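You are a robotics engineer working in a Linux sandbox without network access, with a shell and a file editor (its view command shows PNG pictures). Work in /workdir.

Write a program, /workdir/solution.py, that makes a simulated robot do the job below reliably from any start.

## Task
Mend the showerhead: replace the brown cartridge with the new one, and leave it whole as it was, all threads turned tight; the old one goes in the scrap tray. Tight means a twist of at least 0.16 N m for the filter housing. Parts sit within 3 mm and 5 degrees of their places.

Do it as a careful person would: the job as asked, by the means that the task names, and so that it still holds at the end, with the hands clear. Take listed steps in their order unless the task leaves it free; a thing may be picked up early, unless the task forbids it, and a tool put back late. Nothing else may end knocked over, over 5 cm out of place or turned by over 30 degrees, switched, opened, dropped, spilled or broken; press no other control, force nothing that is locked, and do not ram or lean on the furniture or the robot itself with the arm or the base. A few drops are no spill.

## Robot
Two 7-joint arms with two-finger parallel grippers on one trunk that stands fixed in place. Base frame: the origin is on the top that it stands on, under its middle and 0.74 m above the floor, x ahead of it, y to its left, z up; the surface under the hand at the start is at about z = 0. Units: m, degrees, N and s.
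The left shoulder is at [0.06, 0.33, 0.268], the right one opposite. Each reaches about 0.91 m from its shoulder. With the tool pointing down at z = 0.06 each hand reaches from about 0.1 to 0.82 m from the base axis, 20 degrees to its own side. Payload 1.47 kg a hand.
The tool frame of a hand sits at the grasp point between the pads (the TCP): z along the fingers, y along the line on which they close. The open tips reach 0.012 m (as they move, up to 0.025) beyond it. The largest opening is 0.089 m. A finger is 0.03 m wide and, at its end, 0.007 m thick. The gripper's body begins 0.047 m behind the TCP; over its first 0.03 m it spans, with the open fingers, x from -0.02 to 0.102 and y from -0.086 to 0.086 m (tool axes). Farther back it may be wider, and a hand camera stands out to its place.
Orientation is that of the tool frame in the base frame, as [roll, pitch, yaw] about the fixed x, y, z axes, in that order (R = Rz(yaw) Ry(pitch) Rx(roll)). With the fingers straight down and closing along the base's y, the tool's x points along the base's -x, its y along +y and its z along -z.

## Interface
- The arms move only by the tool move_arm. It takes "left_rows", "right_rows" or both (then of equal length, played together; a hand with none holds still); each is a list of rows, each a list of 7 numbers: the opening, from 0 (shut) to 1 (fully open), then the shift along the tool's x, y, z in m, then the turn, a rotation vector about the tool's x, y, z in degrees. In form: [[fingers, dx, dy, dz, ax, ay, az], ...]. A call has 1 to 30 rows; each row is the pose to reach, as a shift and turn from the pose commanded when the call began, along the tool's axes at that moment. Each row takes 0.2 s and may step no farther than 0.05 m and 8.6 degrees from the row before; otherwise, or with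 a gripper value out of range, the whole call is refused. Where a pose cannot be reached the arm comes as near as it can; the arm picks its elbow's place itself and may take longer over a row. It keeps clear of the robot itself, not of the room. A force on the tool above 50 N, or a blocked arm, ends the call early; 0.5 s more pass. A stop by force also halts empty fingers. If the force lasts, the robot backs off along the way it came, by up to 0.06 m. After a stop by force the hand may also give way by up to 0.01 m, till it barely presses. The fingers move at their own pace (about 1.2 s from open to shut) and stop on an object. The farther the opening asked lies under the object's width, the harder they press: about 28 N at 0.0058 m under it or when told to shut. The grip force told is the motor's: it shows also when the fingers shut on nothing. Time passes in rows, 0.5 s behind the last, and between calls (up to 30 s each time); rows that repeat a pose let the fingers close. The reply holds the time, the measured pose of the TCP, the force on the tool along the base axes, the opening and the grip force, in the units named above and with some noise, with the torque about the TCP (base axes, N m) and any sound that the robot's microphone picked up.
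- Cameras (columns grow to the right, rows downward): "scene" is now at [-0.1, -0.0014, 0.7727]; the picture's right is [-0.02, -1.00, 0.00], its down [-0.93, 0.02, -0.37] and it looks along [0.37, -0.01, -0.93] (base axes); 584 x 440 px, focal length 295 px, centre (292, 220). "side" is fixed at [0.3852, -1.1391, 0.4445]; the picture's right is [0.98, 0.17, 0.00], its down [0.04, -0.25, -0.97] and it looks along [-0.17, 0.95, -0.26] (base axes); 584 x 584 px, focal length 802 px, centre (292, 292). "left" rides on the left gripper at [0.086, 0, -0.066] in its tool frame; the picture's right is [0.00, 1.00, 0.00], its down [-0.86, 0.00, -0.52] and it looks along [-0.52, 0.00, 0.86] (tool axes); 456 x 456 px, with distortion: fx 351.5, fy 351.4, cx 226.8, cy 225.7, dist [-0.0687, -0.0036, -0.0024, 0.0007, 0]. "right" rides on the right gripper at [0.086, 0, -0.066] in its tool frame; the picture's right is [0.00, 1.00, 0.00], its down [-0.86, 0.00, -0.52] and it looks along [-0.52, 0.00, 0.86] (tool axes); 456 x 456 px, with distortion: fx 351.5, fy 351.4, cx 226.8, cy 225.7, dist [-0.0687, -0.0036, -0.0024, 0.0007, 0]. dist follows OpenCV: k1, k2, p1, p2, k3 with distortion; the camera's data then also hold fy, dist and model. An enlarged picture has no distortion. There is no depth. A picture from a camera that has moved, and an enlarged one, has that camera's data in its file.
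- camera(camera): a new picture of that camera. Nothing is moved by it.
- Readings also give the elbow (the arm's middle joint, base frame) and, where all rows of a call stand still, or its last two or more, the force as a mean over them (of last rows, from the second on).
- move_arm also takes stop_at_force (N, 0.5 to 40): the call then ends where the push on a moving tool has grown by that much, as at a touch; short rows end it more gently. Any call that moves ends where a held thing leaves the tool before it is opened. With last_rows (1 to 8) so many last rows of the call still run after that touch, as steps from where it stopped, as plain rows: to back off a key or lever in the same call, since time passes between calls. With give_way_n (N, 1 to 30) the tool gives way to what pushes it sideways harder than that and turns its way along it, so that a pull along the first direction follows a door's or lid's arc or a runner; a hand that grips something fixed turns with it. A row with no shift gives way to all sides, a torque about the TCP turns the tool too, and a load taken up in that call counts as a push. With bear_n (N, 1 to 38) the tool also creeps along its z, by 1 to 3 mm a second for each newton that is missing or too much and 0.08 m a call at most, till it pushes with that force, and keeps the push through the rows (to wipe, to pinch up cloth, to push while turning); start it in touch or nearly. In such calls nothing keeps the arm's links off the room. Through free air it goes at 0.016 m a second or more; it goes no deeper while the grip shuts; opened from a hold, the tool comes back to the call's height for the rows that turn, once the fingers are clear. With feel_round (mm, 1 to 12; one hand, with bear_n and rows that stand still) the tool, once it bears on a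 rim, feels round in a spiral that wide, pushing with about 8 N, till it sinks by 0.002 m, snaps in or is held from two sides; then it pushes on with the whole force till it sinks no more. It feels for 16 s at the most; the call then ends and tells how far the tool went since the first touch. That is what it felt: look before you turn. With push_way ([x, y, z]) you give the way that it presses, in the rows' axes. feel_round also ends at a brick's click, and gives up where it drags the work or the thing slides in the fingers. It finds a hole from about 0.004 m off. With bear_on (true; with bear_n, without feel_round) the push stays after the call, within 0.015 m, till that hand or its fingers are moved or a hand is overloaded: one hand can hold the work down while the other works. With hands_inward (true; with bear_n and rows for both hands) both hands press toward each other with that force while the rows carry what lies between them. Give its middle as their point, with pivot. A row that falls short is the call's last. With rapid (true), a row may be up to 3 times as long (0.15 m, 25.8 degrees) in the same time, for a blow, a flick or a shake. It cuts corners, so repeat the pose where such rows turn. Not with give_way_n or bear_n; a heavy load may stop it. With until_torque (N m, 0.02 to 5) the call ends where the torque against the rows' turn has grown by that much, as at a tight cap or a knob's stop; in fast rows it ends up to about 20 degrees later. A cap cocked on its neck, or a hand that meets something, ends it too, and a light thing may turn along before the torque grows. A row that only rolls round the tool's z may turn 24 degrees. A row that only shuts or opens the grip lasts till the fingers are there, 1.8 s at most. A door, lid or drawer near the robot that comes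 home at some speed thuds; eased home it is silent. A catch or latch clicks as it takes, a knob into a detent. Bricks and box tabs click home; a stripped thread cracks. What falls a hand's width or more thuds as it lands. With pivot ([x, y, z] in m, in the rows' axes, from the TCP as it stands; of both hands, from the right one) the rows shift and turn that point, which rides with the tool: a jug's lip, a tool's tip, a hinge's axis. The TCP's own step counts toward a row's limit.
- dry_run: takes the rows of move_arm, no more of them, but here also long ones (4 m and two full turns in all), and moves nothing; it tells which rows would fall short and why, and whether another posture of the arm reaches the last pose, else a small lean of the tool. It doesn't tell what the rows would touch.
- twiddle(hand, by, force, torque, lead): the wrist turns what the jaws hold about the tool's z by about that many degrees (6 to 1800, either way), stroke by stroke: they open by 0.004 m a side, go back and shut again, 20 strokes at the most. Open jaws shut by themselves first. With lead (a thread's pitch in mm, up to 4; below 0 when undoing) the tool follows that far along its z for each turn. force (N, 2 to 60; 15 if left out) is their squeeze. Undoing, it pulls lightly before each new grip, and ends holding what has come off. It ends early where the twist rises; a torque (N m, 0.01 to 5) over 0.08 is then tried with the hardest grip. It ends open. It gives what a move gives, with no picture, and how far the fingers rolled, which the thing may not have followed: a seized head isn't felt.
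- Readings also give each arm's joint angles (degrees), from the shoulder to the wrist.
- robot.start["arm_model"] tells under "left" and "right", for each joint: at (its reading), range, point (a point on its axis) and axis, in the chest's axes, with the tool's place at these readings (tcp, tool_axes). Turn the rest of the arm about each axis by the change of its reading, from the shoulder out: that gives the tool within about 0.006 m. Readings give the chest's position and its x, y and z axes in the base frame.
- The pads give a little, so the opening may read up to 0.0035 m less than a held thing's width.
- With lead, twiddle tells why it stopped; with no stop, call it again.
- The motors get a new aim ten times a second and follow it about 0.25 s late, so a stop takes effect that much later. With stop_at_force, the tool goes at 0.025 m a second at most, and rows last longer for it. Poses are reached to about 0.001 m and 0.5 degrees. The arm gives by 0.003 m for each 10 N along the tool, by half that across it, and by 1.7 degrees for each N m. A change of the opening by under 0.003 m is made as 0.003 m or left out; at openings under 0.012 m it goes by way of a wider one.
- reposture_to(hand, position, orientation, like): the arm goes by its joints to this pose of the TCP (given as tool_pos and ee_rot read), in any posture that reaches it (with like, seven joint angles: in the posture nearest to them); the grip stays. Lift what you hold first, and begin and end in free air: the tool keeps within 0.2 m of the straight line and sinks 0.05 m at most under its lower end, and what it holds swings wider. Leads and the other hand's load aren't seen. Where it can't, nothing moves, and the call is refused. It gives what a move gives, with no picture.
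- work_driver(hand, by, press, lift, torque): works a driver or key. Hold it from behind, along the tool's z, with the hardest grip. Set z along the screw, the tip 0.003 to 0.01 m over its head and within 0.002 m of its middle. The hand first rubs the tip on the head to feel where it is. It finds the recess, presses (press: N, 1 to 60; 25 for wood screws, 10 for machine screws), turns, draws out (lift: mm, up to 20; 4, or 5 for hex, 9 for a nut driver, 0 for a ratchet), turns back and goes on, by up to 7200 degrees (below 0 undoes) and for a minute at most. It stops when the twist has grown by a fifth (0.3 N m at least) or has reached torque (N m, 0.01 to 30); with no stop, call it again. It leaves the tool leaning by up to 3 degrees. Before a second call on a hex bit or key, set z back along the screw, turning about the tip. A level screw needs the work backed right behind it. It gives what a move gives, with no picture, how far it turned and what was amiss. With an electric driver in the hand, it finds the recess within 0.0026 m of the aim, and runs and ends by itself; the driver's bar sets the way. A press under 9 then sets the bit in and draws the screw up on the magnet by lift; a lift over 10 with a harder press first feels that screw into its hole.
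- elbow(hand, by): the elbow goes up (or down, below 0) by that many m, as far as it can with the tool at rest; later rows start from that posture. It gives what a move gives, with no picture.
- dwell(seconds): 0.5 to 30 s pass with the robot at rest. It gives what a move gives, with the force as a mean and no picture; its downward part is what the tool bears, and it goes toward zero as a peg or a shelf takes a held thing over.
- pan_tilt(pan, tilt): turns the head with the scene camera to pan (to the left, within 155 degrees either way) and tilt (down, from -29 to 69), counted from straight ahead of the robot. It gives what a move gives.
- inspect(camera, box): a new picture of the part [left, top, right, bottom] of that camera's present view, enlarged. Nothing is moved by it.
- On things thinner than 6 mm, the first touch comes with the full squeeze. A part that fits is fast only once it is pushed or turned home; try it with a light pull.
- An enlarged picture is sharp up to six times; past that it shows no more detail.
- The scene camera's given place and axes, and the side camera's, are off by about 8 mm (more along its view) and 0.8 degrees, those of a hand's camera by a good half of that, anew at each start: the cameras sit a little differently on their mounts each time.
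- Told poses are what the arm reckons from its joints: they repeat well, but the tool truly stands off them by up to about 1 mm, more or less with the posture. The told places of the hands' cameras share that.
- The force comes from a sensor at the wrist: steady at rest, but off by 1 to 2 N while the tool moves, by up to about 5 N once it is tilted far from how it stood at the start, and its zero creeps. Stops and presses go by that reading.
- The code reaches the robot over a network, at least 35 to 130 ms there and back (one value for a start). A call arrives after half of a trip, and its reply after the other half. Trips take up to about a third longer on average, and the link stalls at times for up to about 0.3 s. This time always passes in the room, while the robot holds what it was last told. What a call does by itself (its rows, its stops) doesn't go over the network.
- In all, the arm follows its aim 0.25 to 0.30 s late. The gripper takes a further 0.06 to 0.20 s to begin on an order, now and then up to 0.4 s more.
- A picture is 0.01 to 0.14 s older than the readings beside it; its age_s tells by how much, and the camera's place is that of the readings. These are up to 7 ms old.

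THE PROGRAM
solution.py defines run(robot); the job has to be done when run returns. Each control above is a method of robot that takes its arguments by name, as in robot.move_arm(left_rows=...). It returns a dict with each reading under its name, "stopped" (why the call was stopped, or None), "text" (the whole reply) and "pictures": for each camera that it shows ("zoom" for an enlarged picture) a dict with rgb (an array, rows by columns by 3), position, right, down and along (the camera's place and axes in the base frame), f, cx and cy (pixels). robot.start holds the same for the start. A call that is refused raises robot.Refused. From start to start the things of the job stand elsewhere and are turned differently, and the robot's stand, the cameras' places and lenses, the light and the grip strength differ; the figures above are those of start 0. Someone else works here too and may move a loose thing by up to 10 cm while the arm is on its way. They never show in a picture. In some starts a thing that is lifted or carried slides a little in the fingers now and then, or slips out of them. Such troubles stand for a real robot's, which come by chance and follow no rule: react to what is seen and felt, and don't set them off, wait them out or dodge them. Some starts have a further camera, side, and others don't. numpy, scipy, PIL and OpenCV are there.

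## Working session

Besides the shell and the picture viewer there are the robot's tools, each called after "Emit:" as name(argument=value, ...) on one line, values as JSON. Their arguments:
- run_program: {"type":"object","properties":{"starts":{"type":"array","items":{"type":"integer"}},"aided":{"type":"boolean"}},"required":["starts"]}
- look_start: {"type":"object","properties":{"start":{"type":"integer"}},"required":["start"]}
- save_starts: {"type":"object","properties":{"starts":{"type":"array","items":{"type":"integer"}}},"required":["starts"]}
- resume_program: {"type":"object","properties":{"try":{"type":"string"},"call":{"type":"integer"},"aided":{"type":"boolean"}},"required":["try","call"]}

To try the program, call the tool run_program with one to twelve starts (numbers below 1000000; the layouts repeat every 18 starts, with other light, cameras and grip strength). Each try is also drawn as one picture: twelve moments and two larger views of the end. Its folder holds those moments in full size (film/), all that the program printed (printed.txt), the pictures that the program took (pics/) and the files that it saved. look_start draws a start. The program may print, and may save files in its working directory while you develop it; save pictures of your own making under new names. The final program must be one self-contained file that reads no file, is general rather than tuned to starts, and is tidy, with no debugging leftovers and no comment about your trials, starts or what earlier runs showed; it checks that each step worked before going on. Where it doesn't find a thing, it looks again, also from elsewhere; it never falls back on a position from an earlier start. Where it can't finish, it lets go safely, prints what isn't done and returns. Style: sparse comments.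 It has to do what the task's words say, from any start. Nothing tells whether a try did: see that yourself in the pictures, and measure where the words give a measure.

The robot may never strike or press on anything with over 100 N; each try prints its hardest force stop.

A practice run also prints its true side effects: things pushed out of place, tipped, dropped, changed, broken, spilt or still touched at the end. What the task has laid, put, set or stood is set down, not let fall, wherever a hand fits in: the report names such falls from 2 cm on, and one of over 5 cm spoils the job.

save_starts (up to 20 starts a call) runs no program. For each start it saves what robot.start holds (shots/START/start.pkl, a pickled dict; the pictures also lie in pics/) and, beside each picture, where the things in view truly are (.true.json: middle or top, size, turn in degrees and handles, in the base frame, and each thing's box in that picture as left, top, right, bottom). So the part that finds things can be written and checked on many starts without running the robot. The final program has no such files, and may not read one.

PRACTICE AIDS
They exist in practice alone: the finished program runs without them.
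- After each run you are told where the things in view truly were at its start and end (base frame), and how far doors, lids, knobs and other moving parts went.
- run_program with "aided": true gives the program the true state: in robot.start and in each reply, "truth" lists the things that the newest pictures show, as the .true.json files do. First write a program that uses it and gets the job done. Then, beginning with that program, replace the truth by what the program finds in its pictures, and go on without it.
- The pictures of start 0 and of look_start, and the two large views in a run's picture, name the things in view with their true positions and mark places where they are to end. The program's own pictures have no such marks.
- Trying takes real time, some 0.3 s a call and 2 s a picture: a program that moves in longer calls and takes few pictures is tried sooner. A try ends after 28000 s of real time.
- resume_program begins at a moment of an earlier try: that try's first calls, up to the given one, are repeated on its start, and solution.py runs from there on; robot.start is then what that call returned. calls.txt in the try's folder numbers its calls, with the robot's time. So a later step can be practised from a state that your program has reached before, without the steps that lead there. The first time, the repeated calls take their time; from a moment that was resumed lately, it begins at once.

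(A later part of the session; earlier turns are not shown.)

```bash
cd /workdir && cat src/e_bench.py
```

```text
# ---------------------------------------------------------------- finding and moving things

NUDGES = 0.0022 * np.array([(0, 0), (-1, 0), (1, 0), (0, 1), (0, -1), (-1, -1), (-1, 1), (1, 1), (1, -1), (2, 0), (-2, 0)])


class Bench:
    """The robot at its table: finds the parts and moves them about."""

    def __init__(self, robot):
        cartridge = dict(tiers=[(0.021, 0.054)], hold=0.042, width=0.041, seat=0.024)
        self.head = Head("spray head", [(0.055, 0.02), (0.029, 0.056)], PALE, (0.055, 0.01, 0.01), hold=0.099, width=0.0575)
        self.housing = Part("filter housing", [(0.029, 0.087)], PALE, (0.0278, 0.0595, 0.059), hold=0.055, width=0.0575,
                            seat=0.0535, leeway=0.004)
        self.vitamin = Vitamin("vitamin cartridge", [(0.021, 0.034)], GREEN + PALE, (0.0205, 0, 0.022), hold=0.0265,
                               width=0.041, squeeze=0.037, seat=0.072, leeway=0.002)
        self.old = Cartridge("brown cartridge", paint=BROWN, outline=(0.021, 0.048, 0.048), **cartridge)
        self.new = Cartridge("new cartridge", paint=PALE, outline=(0.021, 0, 0.048), leeway=0.013, push=18, **cartridge)
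        self.tray = Tray("scrap tray", [(0.088, 0.022)], RED, seat=0.004)
        self.parts = [self.head, self.housing, self.vitamin, self.old, self.new, self.tray]
        for part in (self.housing, self.vitamin, self.old):
            part.stand(self.head)
        readings = dict(robot.start)
        self.arms = [Arm(robot, readings, side) for side in ("left", "right")]
        self.call = self.arms[0].call
        self.mounts = {arm.side: Mount(arm) for arm in self.arms}
        for side, mount in self.mounts.items():
            mount.correct(View(side, robot.start["pictures"][side]))
        self.tones, self.room, self.planner = {}, None, None

    def shoot(self, camera):
        view = View(camera, self.call("camera", camera=camera)["pictures"][camera])
        if camera in self.mounts:
            view = self.mounts[camera].correct(view)
        view.hide(np.concatenate([TRUNK] + [arm.body for arm in self.arms]))
        return view

    def look(self, camera):
        view = self.shoot(camera)
        tones = view.tones(GRID[self.planner.space(GRID) > 0.015])
        if len(tones) > 40:
            self.tones[camera] = np.median(tones, 0)
        view.mark_table(self.tones.get(camera, self.tones["scene"]))
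        return view

    def survey(self, wanted):
        """Map the table with the head's camera and the hands' ones, and find the wanted parts."""
        views = []
        for pan in (75, 150, -150, -75, 0):
            self.call("pan_tilt", pan=pan, tilt=69)
            views.append(self.shoot("scene"))
        near = GRID[(abs(GRID - [0.1, 0]) < [0.12, 0.3]).all(-1)]
        self.tones["scene"] = np.median(np.concatenate([view.tones(near) for view in views]), 0)
        for view in views:
            view.mark_table(self.tones["scene"])
        self.room = Room(views)
        self.planner = Planner(self.arms, self.room, self.parts)
        for arm in self.arms:
            self.rise(arm, 0.325)
        for count, view in enumerate(self.scout(self.room.top & (abs(GRID - [0.2, 0]) < [0.26, 0.68]).all(-1), 14), 1):
            views.append(view)
            self.room.carve(view)
            self.room.clear()
            if count >= 7 and all(part.place is not None or self.locate(part, views, 0.8) for part in wanted):
                break
        for part in wanted:
            if part.place is None and not self.locate(part, views, 0.25):
                raise Trouble(f"the {part.name} was not found")
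        self.room.clear([(part.place, part.radius) for part in wanted])
        self.planner.chart()

    def rise(self, arm, z):
        """Lift a hand straight up as far as that brings it nearer to nothing."""
        q, top, least = arm.q, arm.pose, min(self.planner.clearance(arm, arm.q), 0.01) - 0.002
        for pose in between(arm.pose, np.maximum(arm.pose, [-9, -9, z, -np.inf, -90]), 0.02, 8):
            q = arm.follow(q, pose)
            if self.planner.clearance(arm, q) < least or arm.slack(q) < 10:
                break
            top = pose
        arm.go(top)

    def scout(self, zone, count):
        """Pictures of a zone of the grid, each from the place where a free hand sees the most that is new."""
        zone = zone & (np.indices(zone.shape) % 3 == 0).all(0)
        cells, unseen, eyes = at_height(GRID[zone], 0.02), np.ones(zone.sum()), [np.full(3, 9.0)]
        for _ in range(count):
            options = []
            for arm in (arm for arm in self.arms if not arm.held):
                q = self.planner.perches(arm)[:400]
                place, turn = arm.tool(q)
                eye = place + turn @ CAMERA
                rays = cells - eye[:, None]
                right, down, along = np.moveaxis(unit(rays) @ turn @ CAMERA_AXES.T, -1, 0)
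                seen = (np.maximum(abs(right), abs(down)) < 0.58 * along) & ((down < 0.1 * along) | (abs(right) < 0.3 * along))
                for ball in TRUNK[::2]:
                    ahead = (ball[:3] - eye)[:, None]
                    nearest = np.clip((unit(rays) * ahead).sum(-1), 0, length(rays))
                    seen &= length(unit(rays) * nearest[..., None] - ahead) > ball[3] + 0.01
                worth = seen * unit(rays)[..., 2] ** 2
                gain = worth @ (unseen * np.where(self.room.height[zone] > 0, 2.5, 1)) / (1 + length(q - arm.q) / 500)
                gain *= np.minimum(length(eye[:, None] - eyes).min(1) / 0.15, 1)
                options += [(gain[i], arm, q[i], worth[i]) for i in np.argsort(-gain)[:3]]
            for _, arm, q, worth in sorted(options, key=lambda option: -option[0]):
                if self.planner.travel(arm, [q]):
                    view = self.look(arm.side)
                    eyes.append(view.place)
                    unseen *= 1 - 0.8 * worth
                    yield view
                    break

    def find(self, part, views, needed=0.2, near=None, reach=0.13):
        """The part's place, near a given one or among the unknown things, if the views agree on it."""
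        places = patch([0, 0], 0.9, 0.004) if near is None else patch(near, reach, 0.004)
        possible = lookup(np.float32(self.room.top), places) > 0.5
        if near is None:
            possible &= lookup(np.float32(ndimage.binary_dilation(self.room.bound > 0, iterations=4)), places) > 0.5
        others = [other for other in self.parts if other.place is not None and part not in (other, other.base)
                  and (part, other) != (self.old, self.tray)]
        for place, radius in FEET + [(other.place, min(other.radius, 0.055) + 0.012) for other in others]:
            possible &= length(places - place) > radius
        others = [other.balls(other.place, other.foot) for other in others if other is not self.tray]
        total, looks = np.zeros(possible.shape), []
        for view in views:
            view = copy.copy(view)
            view.hidden = view.hidden.copy()
            view.hide(np.concatenate(others + [np.zeros((0, 4))]))
            fit, shown = np.zeros((2, *possible.shape))
            fit[possible], shown[possible] = piecewise(lambda some: part.match(view, some), places[possible], 4000)
            weight = (shown > 0.35) * (0.3 if view.name == "scene" else 1)
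            total += (ndimage.maximum_filter(fit, 7) - 0.5) * weight
            looks.append((view, ndimage.uniform_filter(fit, 2) * weight * np.sqrt(shown)))
        if near is not None:
            total += 0.15 * (length(places - near) < 0.015)
        if total.max() < needed:
            return None
        if near is not None:
            # The top of a tall thing looks like a larger one farther off.
            doubt = 8 * np.minimum(length(places - near), 0.03) + 2.5 * length(places - views[-1].place[:2])
            total = np.where(total < needed, -9, total - doubt)
        around = length(places - places[np.unravel_index(total.argmax(), total.shape)]) < 0.03
        view, fit = max(looks, key=lambda look: look[1][around].max())
        return part.measure(view, places[around][fit[around].argmax()])

    def locate(self, part, *arguments, **options):
        place = self.find(part, *arguments, **options)
        if place is not None:
            part.stand(place)
        return place is not None

    def search(self, part, near, needed):
        """Look for a part that is not where it was, from one place after another and then farther afield."""
        for reach in (0.25, 0.6):
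            views = []
            for view in self.scout(self.room.top & (length(GRID - near) < 0.8 * reach), 8):
                views = views[-2:] + [view]
                if self.locate(part, views, needed, near, reach):
                    return
            needed = 0.6
        raise Trouble(f"the {part.name} was lost")

    def sight(self, arm, part):
        """Measure where the part is, or what it stands on. Tells whether that is still as it was."""
        part = part.base or part
        place, lie = part.place, part.lie
        if not self.locate(part, [self.look(arm.side)], near=place):
            self.search(part, place, 0.3)
            return False
        alike = part.lie is lie if None in (lie, part.lie) else abs(wrap(part.lie - lie)) < 15
        return alike and length(part.place - place) < 0.015

    def approach(self, part, plan, check):
        """Bring a hand over the part by the way that plan gives; check traces that way again from there."""
        for _ in range(6):
            way = plan()
            if not way:
                raise Trouble(f"no hand can get at the {part.name}")
            way.arm.grip(OPENING)
            self.planner.begin(way)
            if self.sight(way.arm, part):
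                checked = check(way, self.planner.here(way.arm))
                if checked:
                    return checked
                self.planner.shunned.append(way.trail[0, 0])
        raise Trouble(f"the hand did not get over the {part.name}")

    def close_in(self, arm, part, pose):
        """Go to the pose that goes with the part's place, measure the part from there and follow it."""
        arm.reach(pose())
        if not self.sight(arm, part):
            raise Trouble(f"the {(part.base or part).name} has moved")
        arm.reach(pose())

    @staticmethod
    def take(arm, held, grasp):
        if not arm.go(grasp, step=0.005, stop_at_force=7):
            raise Trouble(f"the hand met something at the {held.part.name}")
        arm.grip(held.part.squeeze)
        arm.held = held
        if not arm.holds:
            arm.held = None
            raise Missed(f"the fingers missed the {held.part.name}")
        held.part.fell = held.part.lie = None

    def fetch(self, part, where):
        """Take hold of the part with the hand that gets it furthest."""
        planner = self.planner
        way = self.approach(
            part, lambda: planner.transfer(part, planner.grasps(part), where) if part.lie is None else planner.pickup(part),
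            lambda way, here: planner.descend(here, way.held) and way)
        arm, held, lying = way.arm, way.held, part.lie is not None
        above = max(part.foot + max(part.height + 0.026, held.hold + 0.04), 0.13 * isinstance(part.base, Head))
        above += 0.02 * isinstance(part, Head)
        self.close_in(arm, part, lambda: held.raised(held.pose(part.place, part.foot, arm.pose[3]), above))
        self.take(arm, held, held.pose(part.place, part.foot, arm.pose[3]))
        if lying:
            self.lift(arm)
            arm.reach(held.raised(arm.pose, HOVER))
            arm.held = held.righted()
        return arm

    def deliver(self, arm, where):
        """Carry the held part toward where it belongs and set it down. Tells whether it is there now."""
        held, part, goal = arm.held, arm.held.part, where
        for _ in range(5):
            way = self.planner.carriage(arm, goal)
            if not way:
                raise Trouble(f"there is no way to carry the {part.name}")
            if part.place is not None:
                self.lift(arm)
            for pose in way.stops[0, 1:2 if way.onward else 4]:
                arm.reach(pose, step=0.02)
            if way.onward:
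                self.planner.begin(way.onward)
            if isinstance(way.where, Part) and not self.sight(arm, way.where):
                continue
            over = held.pose(place_of(way.where), arm.pose[2] - held.hold, arm.pose[3])
            arm.reach(over)
            if self.seat(arm, way.where) if isinstance(way.where, Head) else self.set_down(arm, way.where):
                return where is None or way.where is where
            arm.level(over[2], step=0.005)
            # It may have slid in the fingers; standing it on the table allows a fresh grasp.
            goal = None
        raise Trouble(f"the {part.name} would not go to its place")

    def lift(self, arm):
        """Lift the part a little and feel that nothing else comes along."""
        part = arm.held.part
        arm.shift(z=0.008, step=0.002)
        if not isinstance(part, Head) and arm.force[2] < -2.6:
            arm.shift(z=-0.008, step=0.002)
            self.release(arm)
            raise Stuck(f"the {part.name} is still fast")
        part.stand(None)

    def seat(self, arm, head):
        """Lower the held part onto the head, feeling round if it lands on a rim. Tells whether it went in."""
        part, over = arm.held.part, arm.pose.copy()
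        z = max(part.seat + arm.held.hold, COLLAR)
        for nudge in NUDGES @ attitude(over)[:2, :2].T:
            arm.shift(*over[:2] + nudge - arm.pose[:2])
            landed = arm.land(z, part.push)
            if landed < 0:
                break
            if landed < z + part.leeway:
                arm.bear(1.5, 0)
                part.stand(head)
                self.release(arm)
                return True
            arm.level(landed + 0.004, step=0.002)
        return False

    def set_down(self, arm, where):
        """Stand the held part on the table or in the tray, and see that it is there."""
        held, part = arm.held, arm.held.part
        z = part.foot_on(where) + held.hold
        if not 0 < arm.land(z, 3, np.clip(held.hold - 0.025, 0.006, 0.03)) < z + 0.02:
            return False
        arm.bear(1.5, 0)
        part.stand(where if isinstance(where, Tray) else held.place(arm.pose))
        self.release(arm)
        if not part.base:
            self.sight(arm, part)
        elif self.find(part, [self.look(arm.side)], near=where.place, reach=0.05) is None:
            raise Trouble(f"the {part.name} does not show in the {where.name}")
        return True

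    def release(self, arm):
        arm.held = None
        arm.grip(OPENING)
        arm.level(max(HOVER, arm.pose[2]), step=0.015)
        arm.tare()

    def recover(self):
        """After a mishap: note what has slipped out of the fingers, and take the empty hands up."""
        for arm in self.arms:
            if arm.held and not arm.holds:
                part, arm.held = arm.held.part, None
                if part.place is None:
                    part.fell = arm.place[:2]
            if not arm.held:
                self.release(arm)

    def retrieve(self, part, where):
        """Take up a part that has slipped out of the fingers: by touch if it fell over the head, else by looking for it."""
        if part is not self.head and part.spot is None and length(part.fell - self.head.place) < 0.03:
            part.stand(self.head)
            with suppress(Missed):
                return self.fetch(part, None)
            part.stand(None)
            self.recover()
        if part.place is None:
            self.search(part, part.fell, 0.6)
        if part.lie is not None and where is self.tray and length(part.place - self.tray.place) < 0.07:
            part.stand(self.tray)
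            return None
        return self.fetch(part, where)

    def persist(self, action, *arguments, tries=8):
        """Do something, and begin it anew after a mishap."""
        for left in range(tries - 1, -1, -1):
            try:
                return action(*arguments)
            except Trouble as trouble:
                if not left or isinstance(trouble, Stuck):
                    raise
                print(f"Trying again: {trouble}.")
                self.recover()

    def bring(self, part, where):
        """Take a part onto another, to a place, or with None to any free place."""
        def move():
            arm = next((arm for arm in self.arms if arm.held), None)
            arm = arm or (self.fetch if part.fell is None else self.retrieve)(part, where)
            if not arm:
                return True
            # After an awkward grasp, the part is first stood on the table.
            if where is not None and (arm.held.turned or part.base is where):
                self.deliver(arm, None)
                return False
            return self.deliver(arm, where)

        if not any(self.persist(move) for _ in range(8)):
            raise Trouble(f"the {part.name} would not go to its place")
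```

```bash
cd /workdir && cat src/f_job.py
```

```text
# ---------------------------------------------------------------- the job

PITCH, THREAD, TIGHT = 0.003, 1150, 0.26


class Job(Bench):
    def __init__(self, robot):
        super().__init__(robot)
        self.pulling = Grasp(self.old, 0.0605, PULL_TILT, 0.006)
        self.home = self.bench = self.top = None

    def steps(self):
        return [
            ("find the parts", lambda: self.survey([self.head, self.tray, self.new])),
            ("take off the filter housing", self.take_off_housing),
            ("take off the strainer and the vitamin cartridge", lambda: self.bring(self.vitamin, None)),
            ("pull out the brown cartridge", lambda: self.persist(self.pull_out)),
            ("put the brown cartridge in the scrap tray", lambda: self.bring(self.old, self.tray)),
            ("put in the new cartridge", lambda: self.bring(self.new, self.head)),
            ("press the new cartridge home", lambda: self.persist(self.press_home)),
            ("put back the vitamin cartridge and the strainer", self.put_on_vitamin),
            ("put on the filter housing", lambda: self.bring(self.housing, self.head)),
            ("screw the filter housing tight", lambda: self.persist(self.screw_on)),
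            ("stand the showerhead in its place", self.put_back),
        ]

    def make_room(self):
        """Move the showerhead if the two hands cannot work on it where it stands."""
        head, planner = self.head, self.planner
        if self.bench is not None and length(head.place - self.bench) < 0.015:
            return
        found, best = head.place, (0, None, None)
        grasps = planner.grasps(head)
        planner.reserve(cheapest(ways for _, ways in planner.grasps(self.new)))
        spots = planner.spots(head, lambda places: 2 * length(places - found), *([arm] for arm in self.arms))
        for tried, spot in enumerate(itertools.chain([found], itertools.islice(spots, 40))):
            if best[0] > 0.015 - 0.0005 * tried:
                break
            head.stand(spot)
            pair = planner.pincer(self.pulling)
            turn = pair and planner.turning(spot)
            head.stand(found)
            worth = min(pair[0].ease[0], turn.ease[0], turn.span / 6000) + 0.008 * (tried == 0) if turn else 0
            if tried and worth > best[0]:
                move = planner.direct(grasps, spot)
                worth = min(worth, move.ease[0] + 0.004) if move else 0
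            if worth > best[0]:
                best = worth, spot, pair
        _, self.bench, pair = best
        if not pair:
            raise Trouble("there is no place where both hands can work")
        planner.reserve(*pair)
        if self.bench is not found:
            self.home = found if self.home is None else self.home
            self.bring(head, self.bench)
        planner.reserve(*pair, planner.transfer(self.new, planner.grasps(self.new), head))

    def put_back(self):
        if self.home is not None and length(self.head.place - self.home) > 0.025:
            self.bring(self.head, self.home)

    def over_housing(self):
        """Bring a hand round the housing. Gives it, with the two yaws between which it can turn."""
        head, planner = self.head, self.planner
        way = self.approach(head, lambda: planner.turning(head.place), lambda _, here: planner.stroke([here], head.place))
        arm = way.arm
        self.close_in(arm, head, lambda: pose_at(head.place, 0.16, arm.pose[3]))
        arm.grip(0.074)
        if not arm.level(0.101, step=0.005, stop_at_force=6):
            raise Trouble("the hand met something at the filter housing")
        return arm, arm.pose[3], arm.pose[3] + way.span

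    def regrip(self, arm, yaw, palm=0.0):
        """Open, roll to the yaw and take the housing again; with palm, bear down on its top first and give its height."""
        arm.grip(0.072)
        arm.go(pose_at(self.head.place, 0.101, arm.pose[3]))
        arm.shift(yaw=yaw - arm.pose[3], turn=20)
        arm.tare()
        top = arm.land(0.084, palm) + PALM if palm else None
        if abs(arm.grip(0) - self.housing.width) > 0.004 or palm and top < 0:
            raise Trouble("the fingers missed the filter housing")
        return top

    def unscrew(self):
        """The palm presses the loose head on the table while the thread is broken free; after that it turns lightly."""
        self.make_room()
        arm, first, last = self.over_housing()
        self.regrip(arm, min(first + 90, last))
        for press in (20, 28, 35, 35):
            top = self.regrip(arm, first, press)
            self.top = self.top or top
            arm.shift(yaw=min(last - first, 50), turn=4)
            loose = abs(arm.twist) < 0.17
            arm.bear(2, 0)
            if loose:
                break
        else:
            raise Trouble("the filter housing would not come loose")
        for _ in range(math.ceil((THREAD - (top - self.top) / PITCH * 360) / (last - first))):
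            self.regrip(arm, first)
            arm.shift(yaw=last - first, turn=15)
        self.release(arm)

    def take_off_housing(self):
        for _ in range(3):
            self.persist(self.unscrew)
            with suppress(Stuck):
                return self.bring(self.housing, None)
        raise Trouble("the filter housing stays on its thread")

    def pincer(self):
        """Bring one hand over the brown cartridge and the other to face it. Gives the first, and the way of the second."""
        planner, head = self.planner, self.head
        pair = planner.pincer(self.pulling)
        if not pair:
            by_housing = head.hold, head.width
            self.bench, head.hold, head.width = None, COLLAR, self.old.width
            try:
                self.make_room()
            finally:
                head.hold, head.width = by_housing
            raise Trouble("the two hands could not get at the brown cartridge")
        fork, pull = pair
        for arm in self.arms:
            arm.grip(OPENING)
        for way, other in ((pull, fork), (fork, pull)) * 2:
            planner.begin(way, together=other.begun)
            if other.begun:
                if not self.sight(pull.arm, head):
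                    raise Trouble("the spray head has moved")
                fork = planner.fork(planner.here(fork.arm), head.place)
                if fork and planner.descend(planner.here(pull.arm), self.pulling):
                    return pull.arm, fork
                break
        planner.shunned += [way.trail[0, 0] for way in pair]
        raise Trouble("the two hands did not get to the brown cartridge")

    def pull_out(self):
        """One hand's fingers lie on the disc and hold it down while the other hand pulls."""
        if self.old.base is not self.head:
            return
        puller, fork = self.persist(self.pincer)
        holder, (away, slant, down) = fork.arm, fork.stops[0]
        grasp = self.pulling.pose(self.head.place, self.old.seat, puller.pose[3])
        holder.grip(0.07)
        puller.grip(0.06)
        holder.reach(slant)
        try:
            if not holder.go(down + [0, 0, 0.008, 0, 0], step=0.005, stop_at_force=6) or holder.land(down[2], 7, 0.008) < 0:
                raise Trouble("the fingers did not come to lie on the disc")
            puller.reach(grasp + [0, 0, 0.03, 0, 0])
            self.take(puller, self.pulling, grasp)
            puller.shift(z=0.017, step=0.002)
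            if puller.force[2] > -10:
                # It stays where it is in its socket, which allows a deeper grasp.
                deeper = Grasp(self.old, self.pulling.hold + grasp[2] - puller.place[2], PULL_TILT, self.pulling.back)
                puller.held = None
                puller.grip(0.06)
                self.take(puller, deeper, grasp)
            if not puller.level(grasp[2] + 0.05, step=0.004) or puller.force[2] < -2.6:
                raise Trouble("the brown cartridge did not come out")
            self.old.stand(None)
            puller.reach(grasp + [0, 0, 0.065, 0, 0])
        finally:
            if self.old.base:
                self.release(puller)
            holder.level(max(down[2] + 0.008, holder.pose[2]))
            holder.go(slant)
            holder.go(away)
        self.planner.reserve()

    def press_home(self):
        """Push on the cartridge with the shut fingertips; their height tells whether it is seated."""
        head, planner, seated = self.head, self.planner, self.new.seat + self.new.height + TIPS

        def plan(options):
            return cheapest(ways.to(pose_at(head.place, seated, ways.yaw), [head.place]) for ways in options)

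        arm = self.approach(head, lambda: plan(planner.starts(arm, pose_at(head.place, HOVER, YAWS)) for arm in self.arms),
                            lambda _, here: plan([here])).arm
        arm.grip(0)
        arm.reach(pose_at(head.place, 0.15, arm.pose[3]))
        home = any(abs(arm.land(seated, force) - seated) < 0.002 for force in (16, 28, 38))
        arm.shift(z=0.025)
        self.release(arm)
        if not home:
            raise Trouble("the new cartridge is not seated")

    def put_on_vitamin(self):
        self.bring(self.vitamin, self.head)
        arm = min(self.arms, key=lambda arm: length(arm.place[:2] - self.head.place))
        if self.vitamin.hub(self.look(arm.side), self.head.place) < 0.5:
            raise Trouble("the strainer does not show on top")

    def screw_on(self):
        """Run the housing down lightly, then tighten it with the palm pressing the head on the table."""
        arm, first, last = self.over_housing()
        for _ in range(math.ceil((THREAD + 500) / (last - first))):
            self.regrip(arm, last)
            arm.bear(7, 0.09)
            if not arm.shift(z=-PITCH * (last - first) / 360, yaw=first - last, until_torque=0.1):
                break
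        for _ in range(4):
            top = self.regrip(arm, last, 18)
            twist, tight = 0.0, False
            while not tight and arm.pose[3] > max(first, last - 60):
                arm.shift(yaw=-1.5)
                tight, twist = min(twist, arm.twist) >= TIGHT, arm.twist
            arm.bear(2, 0)
            if tight:
                break
        self.release(arm)
        if not tight or top > self.top + 0.002:
            raise Trouble("the filter housing is not screwed home")

    def leave(self):
        """Stand whatever is still held on the table, and take the hands clear."""
        self.recover()
        for arm in self.arms:
            if arm.held:
                with suppress(Trouble):
                    self.deliver(arm, None)
            if arm.held:
                with suppress(Trouble):
                    arm.land(arm.held.hold, 3, 0.02)
                self.release(arm)
            if self.planner:
                self.rise(arm, 0.28)


def run(robot):
    job = Job(robot)
    steps = job.steps()
    for index, (_, step) in enumerate(steps):
        try:
            step()
        except Trouble as trouble:
            print(f"Stopped: {trouble}. Not done: {'; '.join(name for name, _ in steps[index:])}.")
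            break
    with suppress(Trouble):
        job.leave()
```

```bash
cd /workdir && cat src/d_plan.py
```

```text
# ---------------------------------------------------------------- planning

HOVER = 0.19
SWIVEL = 57.0
YAWS = np.arange(0, 360, 12.0)
FORK_TILT, PULL_TILT = 45.0, 15.0
FORK_PATH = ((0.09, 0.16), (0.05, 0.078), (0.014, 0.0425))


def spacing(balls, others):
    """Like gap_to, where each posture has its own others."""
    return (length(balls[..., None, :3] - others[..., None, :, :3]) - others[..., None, :, 3]).min(-1) - balls[..., 3]


class Ways:
    """Straight moves of one arm, traced from many postures at once. Those that meet something drop out."""

    def __init__(self, planner, arm, q, pose, ease):
        self.planner, self.arm = planner, arm
        self.trail, self.stops, self.ease = q[:, None], pose[:, None], ease
        self.held = self.where = self.onward = self.span = None

    def __len__(self):
        return len(self.ease)

    def __getitem__(self, index):
        ways = copy.copy(self)
        ways.trail, ways.stops, ways.ease = self.trail[index], self.stops[index], self.ease[index]
        return ways

    @property
    def pose(self):
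        return self.stops[:, -1]

    @property
    def yaw(self):
        return self.stops[:, -1, 3]

    @property
    def begun(self):
        return length(self.arm.balls(self.arm.q) - self.arm.balls(self.trail[0, 0])).max() < 0.04

    @property
    def cost(self):
        moves = 1.5 * length(self.trail[:, 0] - self.arm.q) + length(np.diff(self.trail, axis=1)).sum(1)
        return moves / 500 - 60 * np.minimum(self.ease, 0.03)

    def best(self, count=1):
        """The cheapest ways, leaving out those that are much alike."""
        order = np.argsort(self.cost)
        kinds = np.column_stack([self.trail[order, 0] // 30, self.stops[order, 0, 3] // 6])
        return self[order[np.sort(np.unique(kinds, axis=0, return_index=True)[1])[:count]]]

    def to(self, goal, at=(), held=None):
        """Trace on to the goal poses; the parts at the given places are meant to be met."""
        if not len(self):
            return self
        ways = self[np.arange(len(self))]
        q, steps = ways.trail[:, -1].copy(), []
        for pose in between(ways.pose, goal, 0.025, 12):
            live = np.flatnonzero(ways.ease > 0)
            if len(live):
                moved = self.arm.follow(q[live], pose[live])
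                ease = self.planner.ease(self.arm, moved, at, held.balls(pose[live]) if held else None)
                smooth = (abs(moved - q[live]).max(-1) < 22) & (length(self.arm.tool(moved)[0] - pose[live, :3]) < 0.001)
                q[live], ways.ease[live] = moved, np.where(smooth, np.minimum(ways.ease[live], ease), -1)
            steps.append(q.copy())
        ways.trail = np.concatenate([ways.trail, np.stack(steps, 1)], 1)
        ways.stops = np.concatenate([ways.stops, goal[:, None]], 1)
        return ways[ways.ease > 0]

    def level(self, z, at=(), held=None):
        return self.to(self.pose * [1, 1, 0, 1, 1] + [0, 0, z, 0, 0], at, held)


class Tree:
    """Postures, each joined to an earlier one by a clear line."""

    def __init__(self, roots):
        self.nodes, self.parents = roots, np.full(len(roots), -1)

    def nearest(self, postures):
        return length(postures[:, None] - self.nodes).argmin(1)

    def add(self, parents, postures):
        new = length(postures - self.nodes[parents]) > 1e-6
        self.nodes, self.parents = np.concatenate([self.nodes, postures[new]]), np.concatenate([self.parents, parents[new]])
        return postures[new]

    def branch(self, posture):
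        """The postures from this one back to its root."""
        index, postures = self.nearest(posture[None])[0], []
        while index >= 0:
            postures.append(self.nodes[index])
            index = self.parents[index]
        return postures


def cheapest(options):
    return min((ways.best() for ways in options if ways), key=lambda way: way.cost[0], default=None)


class Planner:
    """Finds postures and ways that keep clear of the robot, the room and the parts."""

    def __init__(self, arms, room, parts):
        self.arms, self.room, self.parts = arms, room, parts
        self.random = np.random.default_rng(0)
        self.shunned, self.reserved, self.pinned, self.places, self.comfort = [], [], [], None, {}
        self.stock = {arm: self.airy_postures(arm) for arm in arms}
        self.passed = {arm: [] for arm in arms}

    def other(self, arm):
        return self.arms[arm is self.arms[0]]

    def airy_postures(self, arm):
        way, reach, z, yaw, tilt = self.random.uniform([-180, 0.2, 0.22, 0, -35], [180, 0.6, 0.42, 360, 25], (4000, 5)).T
        poses = np.column_stack([arm.shoulder[:2] + heading(way) * reach[:, None], z, yaw, tilt])
        q = arm.postures(poses, 24)[0]
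        q = self.random.permutation(q[(arm.slack(q) > 18) & (arm.swivel(q) < SWIVEL - 10)])[:12000]
        return q[piecewise(lambda some: self.margin(arm, some), q) > 0.01][:2500]

    def perches(self, arm, anywhere=False):
        """Postures for a hand to wait or look in, the nearest first; those behind the mast are hard to get back from."""
        q = self.stock[arm]
        q = q[(abs(q[:, 0] + q[:, 2] + 70) < 165) | anywhere]
        q = q[np.argsort(length(q - arm.q))]
        return q[piecewise(lambda some: self.clearance(arm, some), q) > (0.01 if anywhere else 0.02)]

    def posts(self, without=()):
        """The parts that stand about, as (place, radius, top)."""
        return [(part.place, radius, part.foot + top) for part in self.parts for radius, top in part.tiers
                if part.place is not None and all(length(part.place - place) > 0.02 for place in without)]

    def space(self, places, without=()):
        """How far the bare table reaches round each place."""
        gaps = [length(places - place) - radius for place, radius, *_ in self.posts(without) + FEET]
        return np.min([lookup(self.room.space, places), *gaps], 0)

    def margin(self, arm, q, at=(), load=None):
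        """By how much the postures are clearer than they need be, the other arm's moving links aside."""
        balls = arm.balls(q)
        moving, far, near = (balls[..., links, :] for links in (arm.link >= 2, arm.link >= 5, arm.link <= 2))
        gaps = [spacing(far, near) - 0.018, gap_to(moving, TRUNK_BERTH) - 0.008,
                4 * (moving[..., :-FINGER_BALLS, 2] - moving[..., :-FINGER_BALLS, 3] - 0.008),
                self.room.gaps(balls[..., arm.link == 1, :]) + 0.002,
                length(moving[..., :3] - self.other(arm).shoulder - [0, 0, 0.04]) - moving[..., 3] - 0.085]
        if load is not None:
            gaps.append(gap_to(load, TRUNK) - 0.015)
            moving = np.concatenate([moving, load], -2)
        gaps += [self.room.gaps(moving) - 0.01] + [gap_to(moving, body) - 0.018 for body in self.pinned]
        for place, radius, top in self.posts(at):
            aside, above = length(moving[..., :2] - place) - radius, moving[..., 2] - top
            gaps.append(np.hypot(np.maximum(aside, 0), np.maximum(above, 0)) - moving[..., 3] - 0.006)
        return np.concatenate(gaps, -1).min(-1)

    def ease(self, arm, q, at=(), load=None):
        return np.minimum(self.margin(arm, q, at, load), 0.002 * (arm.slack(q) - 12))

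    def clearance(self, arm, q):
        """The margin in free air, with the load and the other arm. The robot does not keep to postures with a low elbow."""
        balls, load = arm.balls(q), arm.load(q)
        gaps = [np.minimum(self.margin(arm, q, load=load), 0.002 * (SWIVEL - arm.swivel(q)))[..., None], load[..., 2] - 0.06,
                gap_to(np.concatenate([balls, load], -2), self.other(arm).body) - 0.022,
                spacing(load, balls[..., arm.link <= 3, :]) - 0.02]
        return np.concatenate(gaps, -1).min(-1)

    def starts(self, arm, poses, at=()):
        q, index = arm.postures(poses, 12)
        ease = np.minimum(self.ease(arm, q, at), 0.002 * (SWIVEL - arm.swivel(q))) if len(q) else np.zeros(0)
        ways = Ways(self, arm, q, poses[index], ease)
        for failed in self.shunned:
            ways.ease[length(q - failed) < 25] = -1
        return ways[ways.ease > 0]

    def here(self, arm):
        return Ways(self, arm, arm.q[None], arm.pose[None], np.ones(1))

    def chart(self):
        """For places on the table: the share of yaws at which each hand gets down there."""
        self.places = GRID[::3, ::3][self.room.space[::3, ::3] > 0.05]
        parts = [part.place for part in self.parts if part.place is not None]
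        for arm in self.arms:
            shares = []
            for places in np.array_split(self.places, 60):
                poses = pose_at(places[:, None], 0.056, YAWS[::3])
                q, index = arm.postures(poses.reshape(-1, 5), 18)
                easy = np.zeros(poses.shape[:2])
                easy.flat[index[self.ease(arm, q, parts) > 0.008]] = 1
                shares.append(easy.mean(1))
            self.comfort[arm] = np.concatenate(shares)

    def reserve(self, *ways):
        """Keep parts from being put down where the arms pass on these ways."""
        self.reserved = [way.arm.balls(way.trail[0, ::2]).reshape(-1, 4) for way in ways if way]

    def spots(self, part, cost, *teams):
        """Free places for the part that a hand of each team gets to, the cheapest first and no two close together."""
        places = self.places
        space = self.space(places, [] if part.place is None or part.base else [part.place]) - part.radius
        for balls in self.reserved:
            space = np.minimum(space, gap_to(part.balls(places, np.zeros(len(places))), balls).min(-1) + 0.01)
        comfort = np.min([np.max([self.comfort[arm] for arm in team], 0) for team in teams], 0)
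        cost = cost(places) - 4 * np.minimum(space, 0.08) - 0.5 * np.minimum(comfort, 0.6)
        cost[(space < 0.03) | (comfort == 0)] = np.inf
        while cost.min() < np.inf:
            place = places[cost.argmin()]
            cost[length(places - place) < 0.05] = np.inf
            yield place

    def carry(self, ways, held, where):
        """From the grasp on: lift the part clear, take it over, set it down and leave."""
        part, source, goal = held.part, held.place(ways.pose[0]), place_of(where)
        foot = part.foot_on(where)
        below = [other.foot + other.height for other in self.parts if other.place is not None and part not in (other, other.base)
                 and min(length(other.place - source), length(other.place - goal)) < 0.02]
        clear = max(below, default=0) + 0.015
        ends = np.unique(self.starts(ways.arm, held.pose(goal, foot, YAWS[::2]), [goal]).yaw)
        across = (goal - source)[::-1] * [-1, 1]
        found = None
        for rise, bend in itertools.product((0, 0.05, 0.1), (0, 0.3, -0.3, 0.6, -0.6)) if len(ends) else ():
            if not bend:
                lifted = ways.to(held.raised(ways.pose, clear + rise + held.hold), [source], held).best(60)
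            index, end = np.nonzero(abs(wrap(ends - lifted.yaw[:, None])) < 150)
            trial = lifted[index]
            over = held.pose(goal, clear + rise, trial.yaw + wrap(ends[end] - trial.yaw))
            trial = trial.to((trial.pose + over) / 2 + [*bend * across, 0, 0, 0], [source, goal], held)
            if trial:
                trial = trial.to(held.pose(goal, clear + rise, 2 * trial.yaw - trial.stops[:, -2, 3]), [source, goal], held)
            found = cheapest([found, trial.best(30).level(foot + held.hold, [goal], held).level(HOVER, [goal])])
            if found and found.ease[0] > 0.7 * min(ways.ease.max(), 0.012):
                break
        if found:
            found.held, found.where = held, where
        return found

    def swing(self, ways, held, where):
        """From the grasp on: lift the part, and bring it down from any posture over its goal."""
        source, goal = held.place(ways.pose[0]), place_of(where)
        up = ways.best() if ways.pose[0, 2] > HOVER - 0.01 else ways.to(held.raised(ways.pose, HOVER), [source], held).best()
        down = self.starts(ways.arm, held.pose(goal, HOVER - held.hold, YAWS), [goal])
        down = down.level(held.part.foot_on(where) + held.hold, [goal], held).level(HOVER, [goal]).best()
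        if not (up and down):
            return None
        up.held, up.where, up.onward, up.ease = held, where, down, np.minimum(up.ease, down.ease)
        return up

    def grasps(self, part):
        """Ways down to the part as (grasp, ways): upright, and with a lean where it stands on the table."""
        options = []
        for tilt, slant in ((0, 0), (15, 0.27), (30, 0.5), (10, 0), (20, 0.15), (-15, -0.1)):
            if tilt and (part.base or tilt != 15 and any(ways.ease.max(initial=0) > 0.006 for _, ways in options)):
                break
            hold = max(part.hold, COLLAR - part.foot) if part.base else part.hold
            held = Grasp(part, hold + 0.0001 * abs(tilt), tilt, slant=slant)
            above = held.raised(held.pose(part.place, part.foot, YAWS + tilt / 2), HOVER)
            options += [(held, self.descend(self.starts(arm, above), held)) for arm in self.arms]
        return options

    def pickup(self, part):
        """A way down to a lying cartridge, with a lean that leaves the hand a quarter turn to make."""
        found = []
        for (tilt, side), arm in itertools.product(((30, 1), (18, 1), (-55, -1), (-43, -1)), self.arms):
            held = Grasp(part, 0.031, tilt, 0.012 * side, slant=tilt / 70)
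            above = held.raised(held.pose(part.place, 0, part.lie + 90 - 90 * side + np.array([-5, 0, 5])), HOVER)
            found.append(self.descend(self.starts(arm, above), held))
            found[-1].held = held
        return cheapest(found)

    @staticmethod
    def descend(ways, held):
        return ways.to(held.pose(held.part.place, held.part.foot, ways.yaw), [held.part.place])

    def direct(self, grasps, where):
        """The plainest way to take a part there in one go that is not much tighter than another."""
        best = None
        for lean, plan in itertools.product((False, True), (self.carry, self.swing)):
            options = [(held, ways) for held, ways in grasps if ways and lean == bool(held.tilt)
                       and not (lean and isinstance(where, Head)) and (plan == self.carry or isinstance(held.part, Cartridge))]
            worth = best.ease[0] + 0.003 if best else 0
            way = worth < 0.011 and cheapest(plan(ways, held, where) for held, ways in options if ways.ease.max() > worth)
            if way and way.ease[0] > worth:
                best = way
        return best

    def transfer(self, part, grasps, where):
        """A way to take the part where it belongs, or to a place from which it gets there. None asks for any free place."""
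        grasps = [(held, ways) for held, ways in grasps if ways]
        if not grasps:
            return None
        source = grasps[0][0].place(grasps[0][1].pose[0])
        goal, best, teams = source, None, [[ways.arm for _, ways in grasps]]
        if where is not None:
            goal, best = place_of(where), self.direct(grasps, where)
            teams.append([arm for arm in self.arms if self.starts(arm, pose_at(goal, HOVER, YAWS, 0), [goal])] or self.arms)
        worth = best.ease[0] + 0.008 if best else 0
        enough = min(0.012, max(ways.ease.max() for _, ways in grasps) - 0.001)
        spots = self.spots(part, lambda places: length(places - source) + length(places - goal), *teams)
        for tried, spot in enumerate(itertools.islice(spots, 30)):
            if best and (worth > enough or tried > 5):
                break
            way = self.direct(grasps, spot) if length(spot - source) > 0.03 else None
            if way and way.ease[0] > worth:
                onward = way
                if where is not None:
                    before = part.base or part.spot
                    part.stand(spot)
                    onward = self.direct(self.grasps(part), where)
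                    part.stand(before)
                if onward and onward.ease[0] > worth:
                    best, worth = way, min(way.ease[0], onward.ease[0])
        return best

    @staticmethod
    def stroke(options, place):
        """Down round the housing, the longest turn to the left that is easy, and up again."""
        options, found = [ways.to(pose_at(place, 0.084, ways.yaw), [place]) for ways in options], None
        for span in (150, 120, 90, 60, 40):
            way = cheapest(ways.to(ways.pose + [0, 0, 0, span, 0], [place]).level(HOVER, [place]) for ways in options)
            if way and (not found or way.ease[0] > found.ease[0] + 0.003):
                found, way.span = way, span
            if found and found.ease[0] > 0.01:
                break
        return found

    def turning(self, place):
        return self.stroke([self.starts(arm, pose_at(place, HOVER, YAWS), [place]) for arm in self.arms], place)

    def fork(self, ways, place):
        """Down at a slant, so that the fingers lie on the disc on both sides of the collar."""
        for back, z in FORK_PATH[1:]:
            ways = ways.to(pose_at(place, z, ways.yaw, FORK_TILT, back), [place])
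        return ways

    @staticmethod
    def pair(forks, pulls):
        """The best of the ways to hold down and to pull that face each other and leave the arms apart."""
        i, j = np.nonzero(abs(wrap(forks.yaw[:, None] - pulls.yaw - 180)) < 15)
        order = np.argsort(forks.cost[i] + pulls.cost[j])[:500]
        forks, pulls = forks[i[order]], pulls[j[order]]
        hands = (forks.arm.link[:, None] == 6) & (pulls.arm.link == 6)
        for first, second in itertools.product((0, -1), repeat=2) if forks else ():
            a, b = forks.arm.balls(forks.trail[:, first])[:, :, None], pulls.arm.balls(pulls.trail[:, second])[:, None]
            gaps = np.where(hands, 1, length(a[..., :3] - b[..., :3]) - a[..., 3] - b[..., 3]).min((1, 2))
            forks.ease = np.minimum(forks.ease, gaps - 0.022)
        if forks and forks.ease.max() > 0:
            forks.ease = pulls.ease = np.minimum(forks.ease, pulls.ease)
            best = [np.argmin(np.where(forks.ease > 0, forks.cost + pulls.cost, np.inf))]
            return forks[best], pulls[best]
        return None

    def pincer(self, held):
        """Ways for one hand to hold the head down while the other pulls the cartridge."""
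        place, (back, z), pairs = held.part.place, FORK_PATH[0], []
        for holder, puller in itertools.permutations(self.arms):
            forks = self.fork(self.starts(holder, pose_at(place, z, YAWS, FORK_TILT, back), [place]), place)
            if forks:
                pulls = self.descend(self.starts(puller, held.pose(place, HOVER - held.hold, YAWS), [place]), held)
                pairs.append(pulls and self.pair(forks.best(150), pulls.best(150)))
        return min(filter(None, pairs), key=lambda pair: pair[0].cost[0] + pair[1].cost[0], default=None)

    def route(self, arm, goals, barred, attempts):
        """Postures by which the hand gets to one of the goals, in straight lines of the joints."""
        ends = np.array([arm.q, *goals])
        least = self.clearance(arm, ends) - 0.002

        def advance(a, b, berth):
            """The last clear posture on each line from a to b."""
            q = np.linspace(a, b, 2 + int(abs(b - a).max() / 3), axis=1)
            needed = np.minimum((least + 0.0002 * length(q[..., None, :] - ends)).min(-1), berth)
            clear = (self.clearance(arm, q) >= needed) & (arm.slack(q) >= min(arm.slack(ends).min(), 12))
            clear &= arm.tool(q)[0][..., 2] < 0.6
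            for posture in barred:
                clear &= length(q - posture) > 7
            return q[np.arange(len(q)), np.cumprod(clear[:, 1:], 1).sum(1)]

        trees = Tree(ends[:1]), Tree(ends[1:])
        for attempt in range(attempts):
            berth = np.interp(attempt, (16, 90), (0.015, 0.002))
            growing, other = trees[::1 if attempt % 2 else -1]
            for posture in self.passed[arm][::-1] if attempt in (30, 100) else ():
                parents = trees[0].nearest(posture[None])
                trees[0].add(parents, advance(trees[0].nodes[parents], posture[None], berth))
            tips = growing.nodes
            if attempt:
                strewn = self.random.choice(tips, 20) + self.random.normal(0, 25, (20, 7))
                aims = np.concatenate([self.random.choice(self.stock[arm], 12), strewn])
                parents = growing.nearest(aims)
                steps = aims - tips[parents]
                steps *= 30 / np.maximum(abs(steps).max(1, keepdims=True), 30)
                tips = growing.add(parents, advance(tips[parents], tips[parents] + steps, berth))
            if len(tips):
                tips = tips[np.argsort(length(tips - other.nodes[other.nearest(tips)]))[:3]]
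                parents = other.nearest(tips)
                reached = advance(other.nodes[parents], tips, berth)
                other.add(parents, reached)
                for tip in tips[length(reached - tips) < 1e-6]:
                    way, rest = [arm.q], trees[0].branch(tip)[-2::-1] + trees[1].branch(tip)[1:]
                    while rest:
                        ahead = np.array(rest)
                        open_to = length(advance(way[-1] + 0 * ahead, ahead, berth) - ahead) < 1e-6
                        skip = max(np.flatnonzero(open_to), default=0)
                        way, rest = way + [rest[skip]], rest[skip + 1:]
                    return way
        return None

    def travel(self, arm, goals, attempts=150):
        """Go to one of the goals, round the postures that the robot refuses. Tells whether there was a route."""
        barred = []
        while len(barred) < 10 and (way := self.route(arm, goals, barred, attempts)):
            stages = [q for a, b in zip(way, way[1:]) for q in np.linspace(a, b, 2 + int(abs(b - a).max() / 35))[1:]]
            try:
                for q in stages:
                    before = arm.q
                    arm.repose(q)
                    if length(arm.balls(q) - arm.balls(arm.q)).max() > 0.035:
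                        raise Refusal
                    self.passed[arm] += [before, q]
                return True
            except Refusal:
                barred += [q, (q + before) / 2]
        return False

    def make_way(self, arm, postures, berth=0.05):
        """Take the other arm out of the space that this one needs in the postures. Tells whether it is out."""
        other = self.other(arm)
        needed = arm.balls(postures[np.linspace(0, len(postures) - 1, 10).astype(int)]).reshape(-1, 4)
        if gap_to(other.body, needed).min() > berth:
            return True
        for anywhere, least, count, attempts in ((False, berth + 0.05, 12, 100), (False, berth, 40, 150), (True, 0.025, 200, 400)):
            if gap_to(other.body, needed).min() > least:
                return True
            goals = self.perches(other, anywhere)
            goals = goals[piecewise(lambda some: gap_to(other.balls(some), needed).min(-1), goals, 60) > least]
            if len(goals) and self.travel(other, goals[:count], attempts):
                return True
        return False

    def carriage(self, arm, where):
        """A clear way for the held part: toward where it belongs, or else past the other arm to a free place."""
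        part, grasps = arm.held.part, [(arm.held, self.here(arm))]
        way = self.transfer(part, grasps, where)
        if not (way and self.make_way(arm, way.trail[0])):
            self.pinned = [self.other(arm).body]
            way = self.transfer(part, grasps, None)
            self.pinned = []
        return way

    def begin(self, way, together=False):
        """Bring a hand to the start of a way; together leaves the other hand where it is, if that can be."""
        arm, other, start = way.arm, self.other(way.arm), way.trail[0, 0]
        clear = together or self.make_way(arm, way.trail[0])
        if not clear:
            clear = self.make_way(other, other.q[None], 0.15) and self.make_way(arm, way.trail[0])
        if clear and length(start - arm.q) > 12 and not self.travel(arm, [start]):
            self.make_way(arm, np.concatenate([np.linspace(arm.q, start, len(way.trail[0])), way.trail[0]]), 0.1)
            clear = self.travel(arm, [start], 700)
        if not clear:
            self.shunned.append(start)
            raise Trouble(f"the {arm.side} arm found no route")
        arm.reach(way.stops[0, 0])
```

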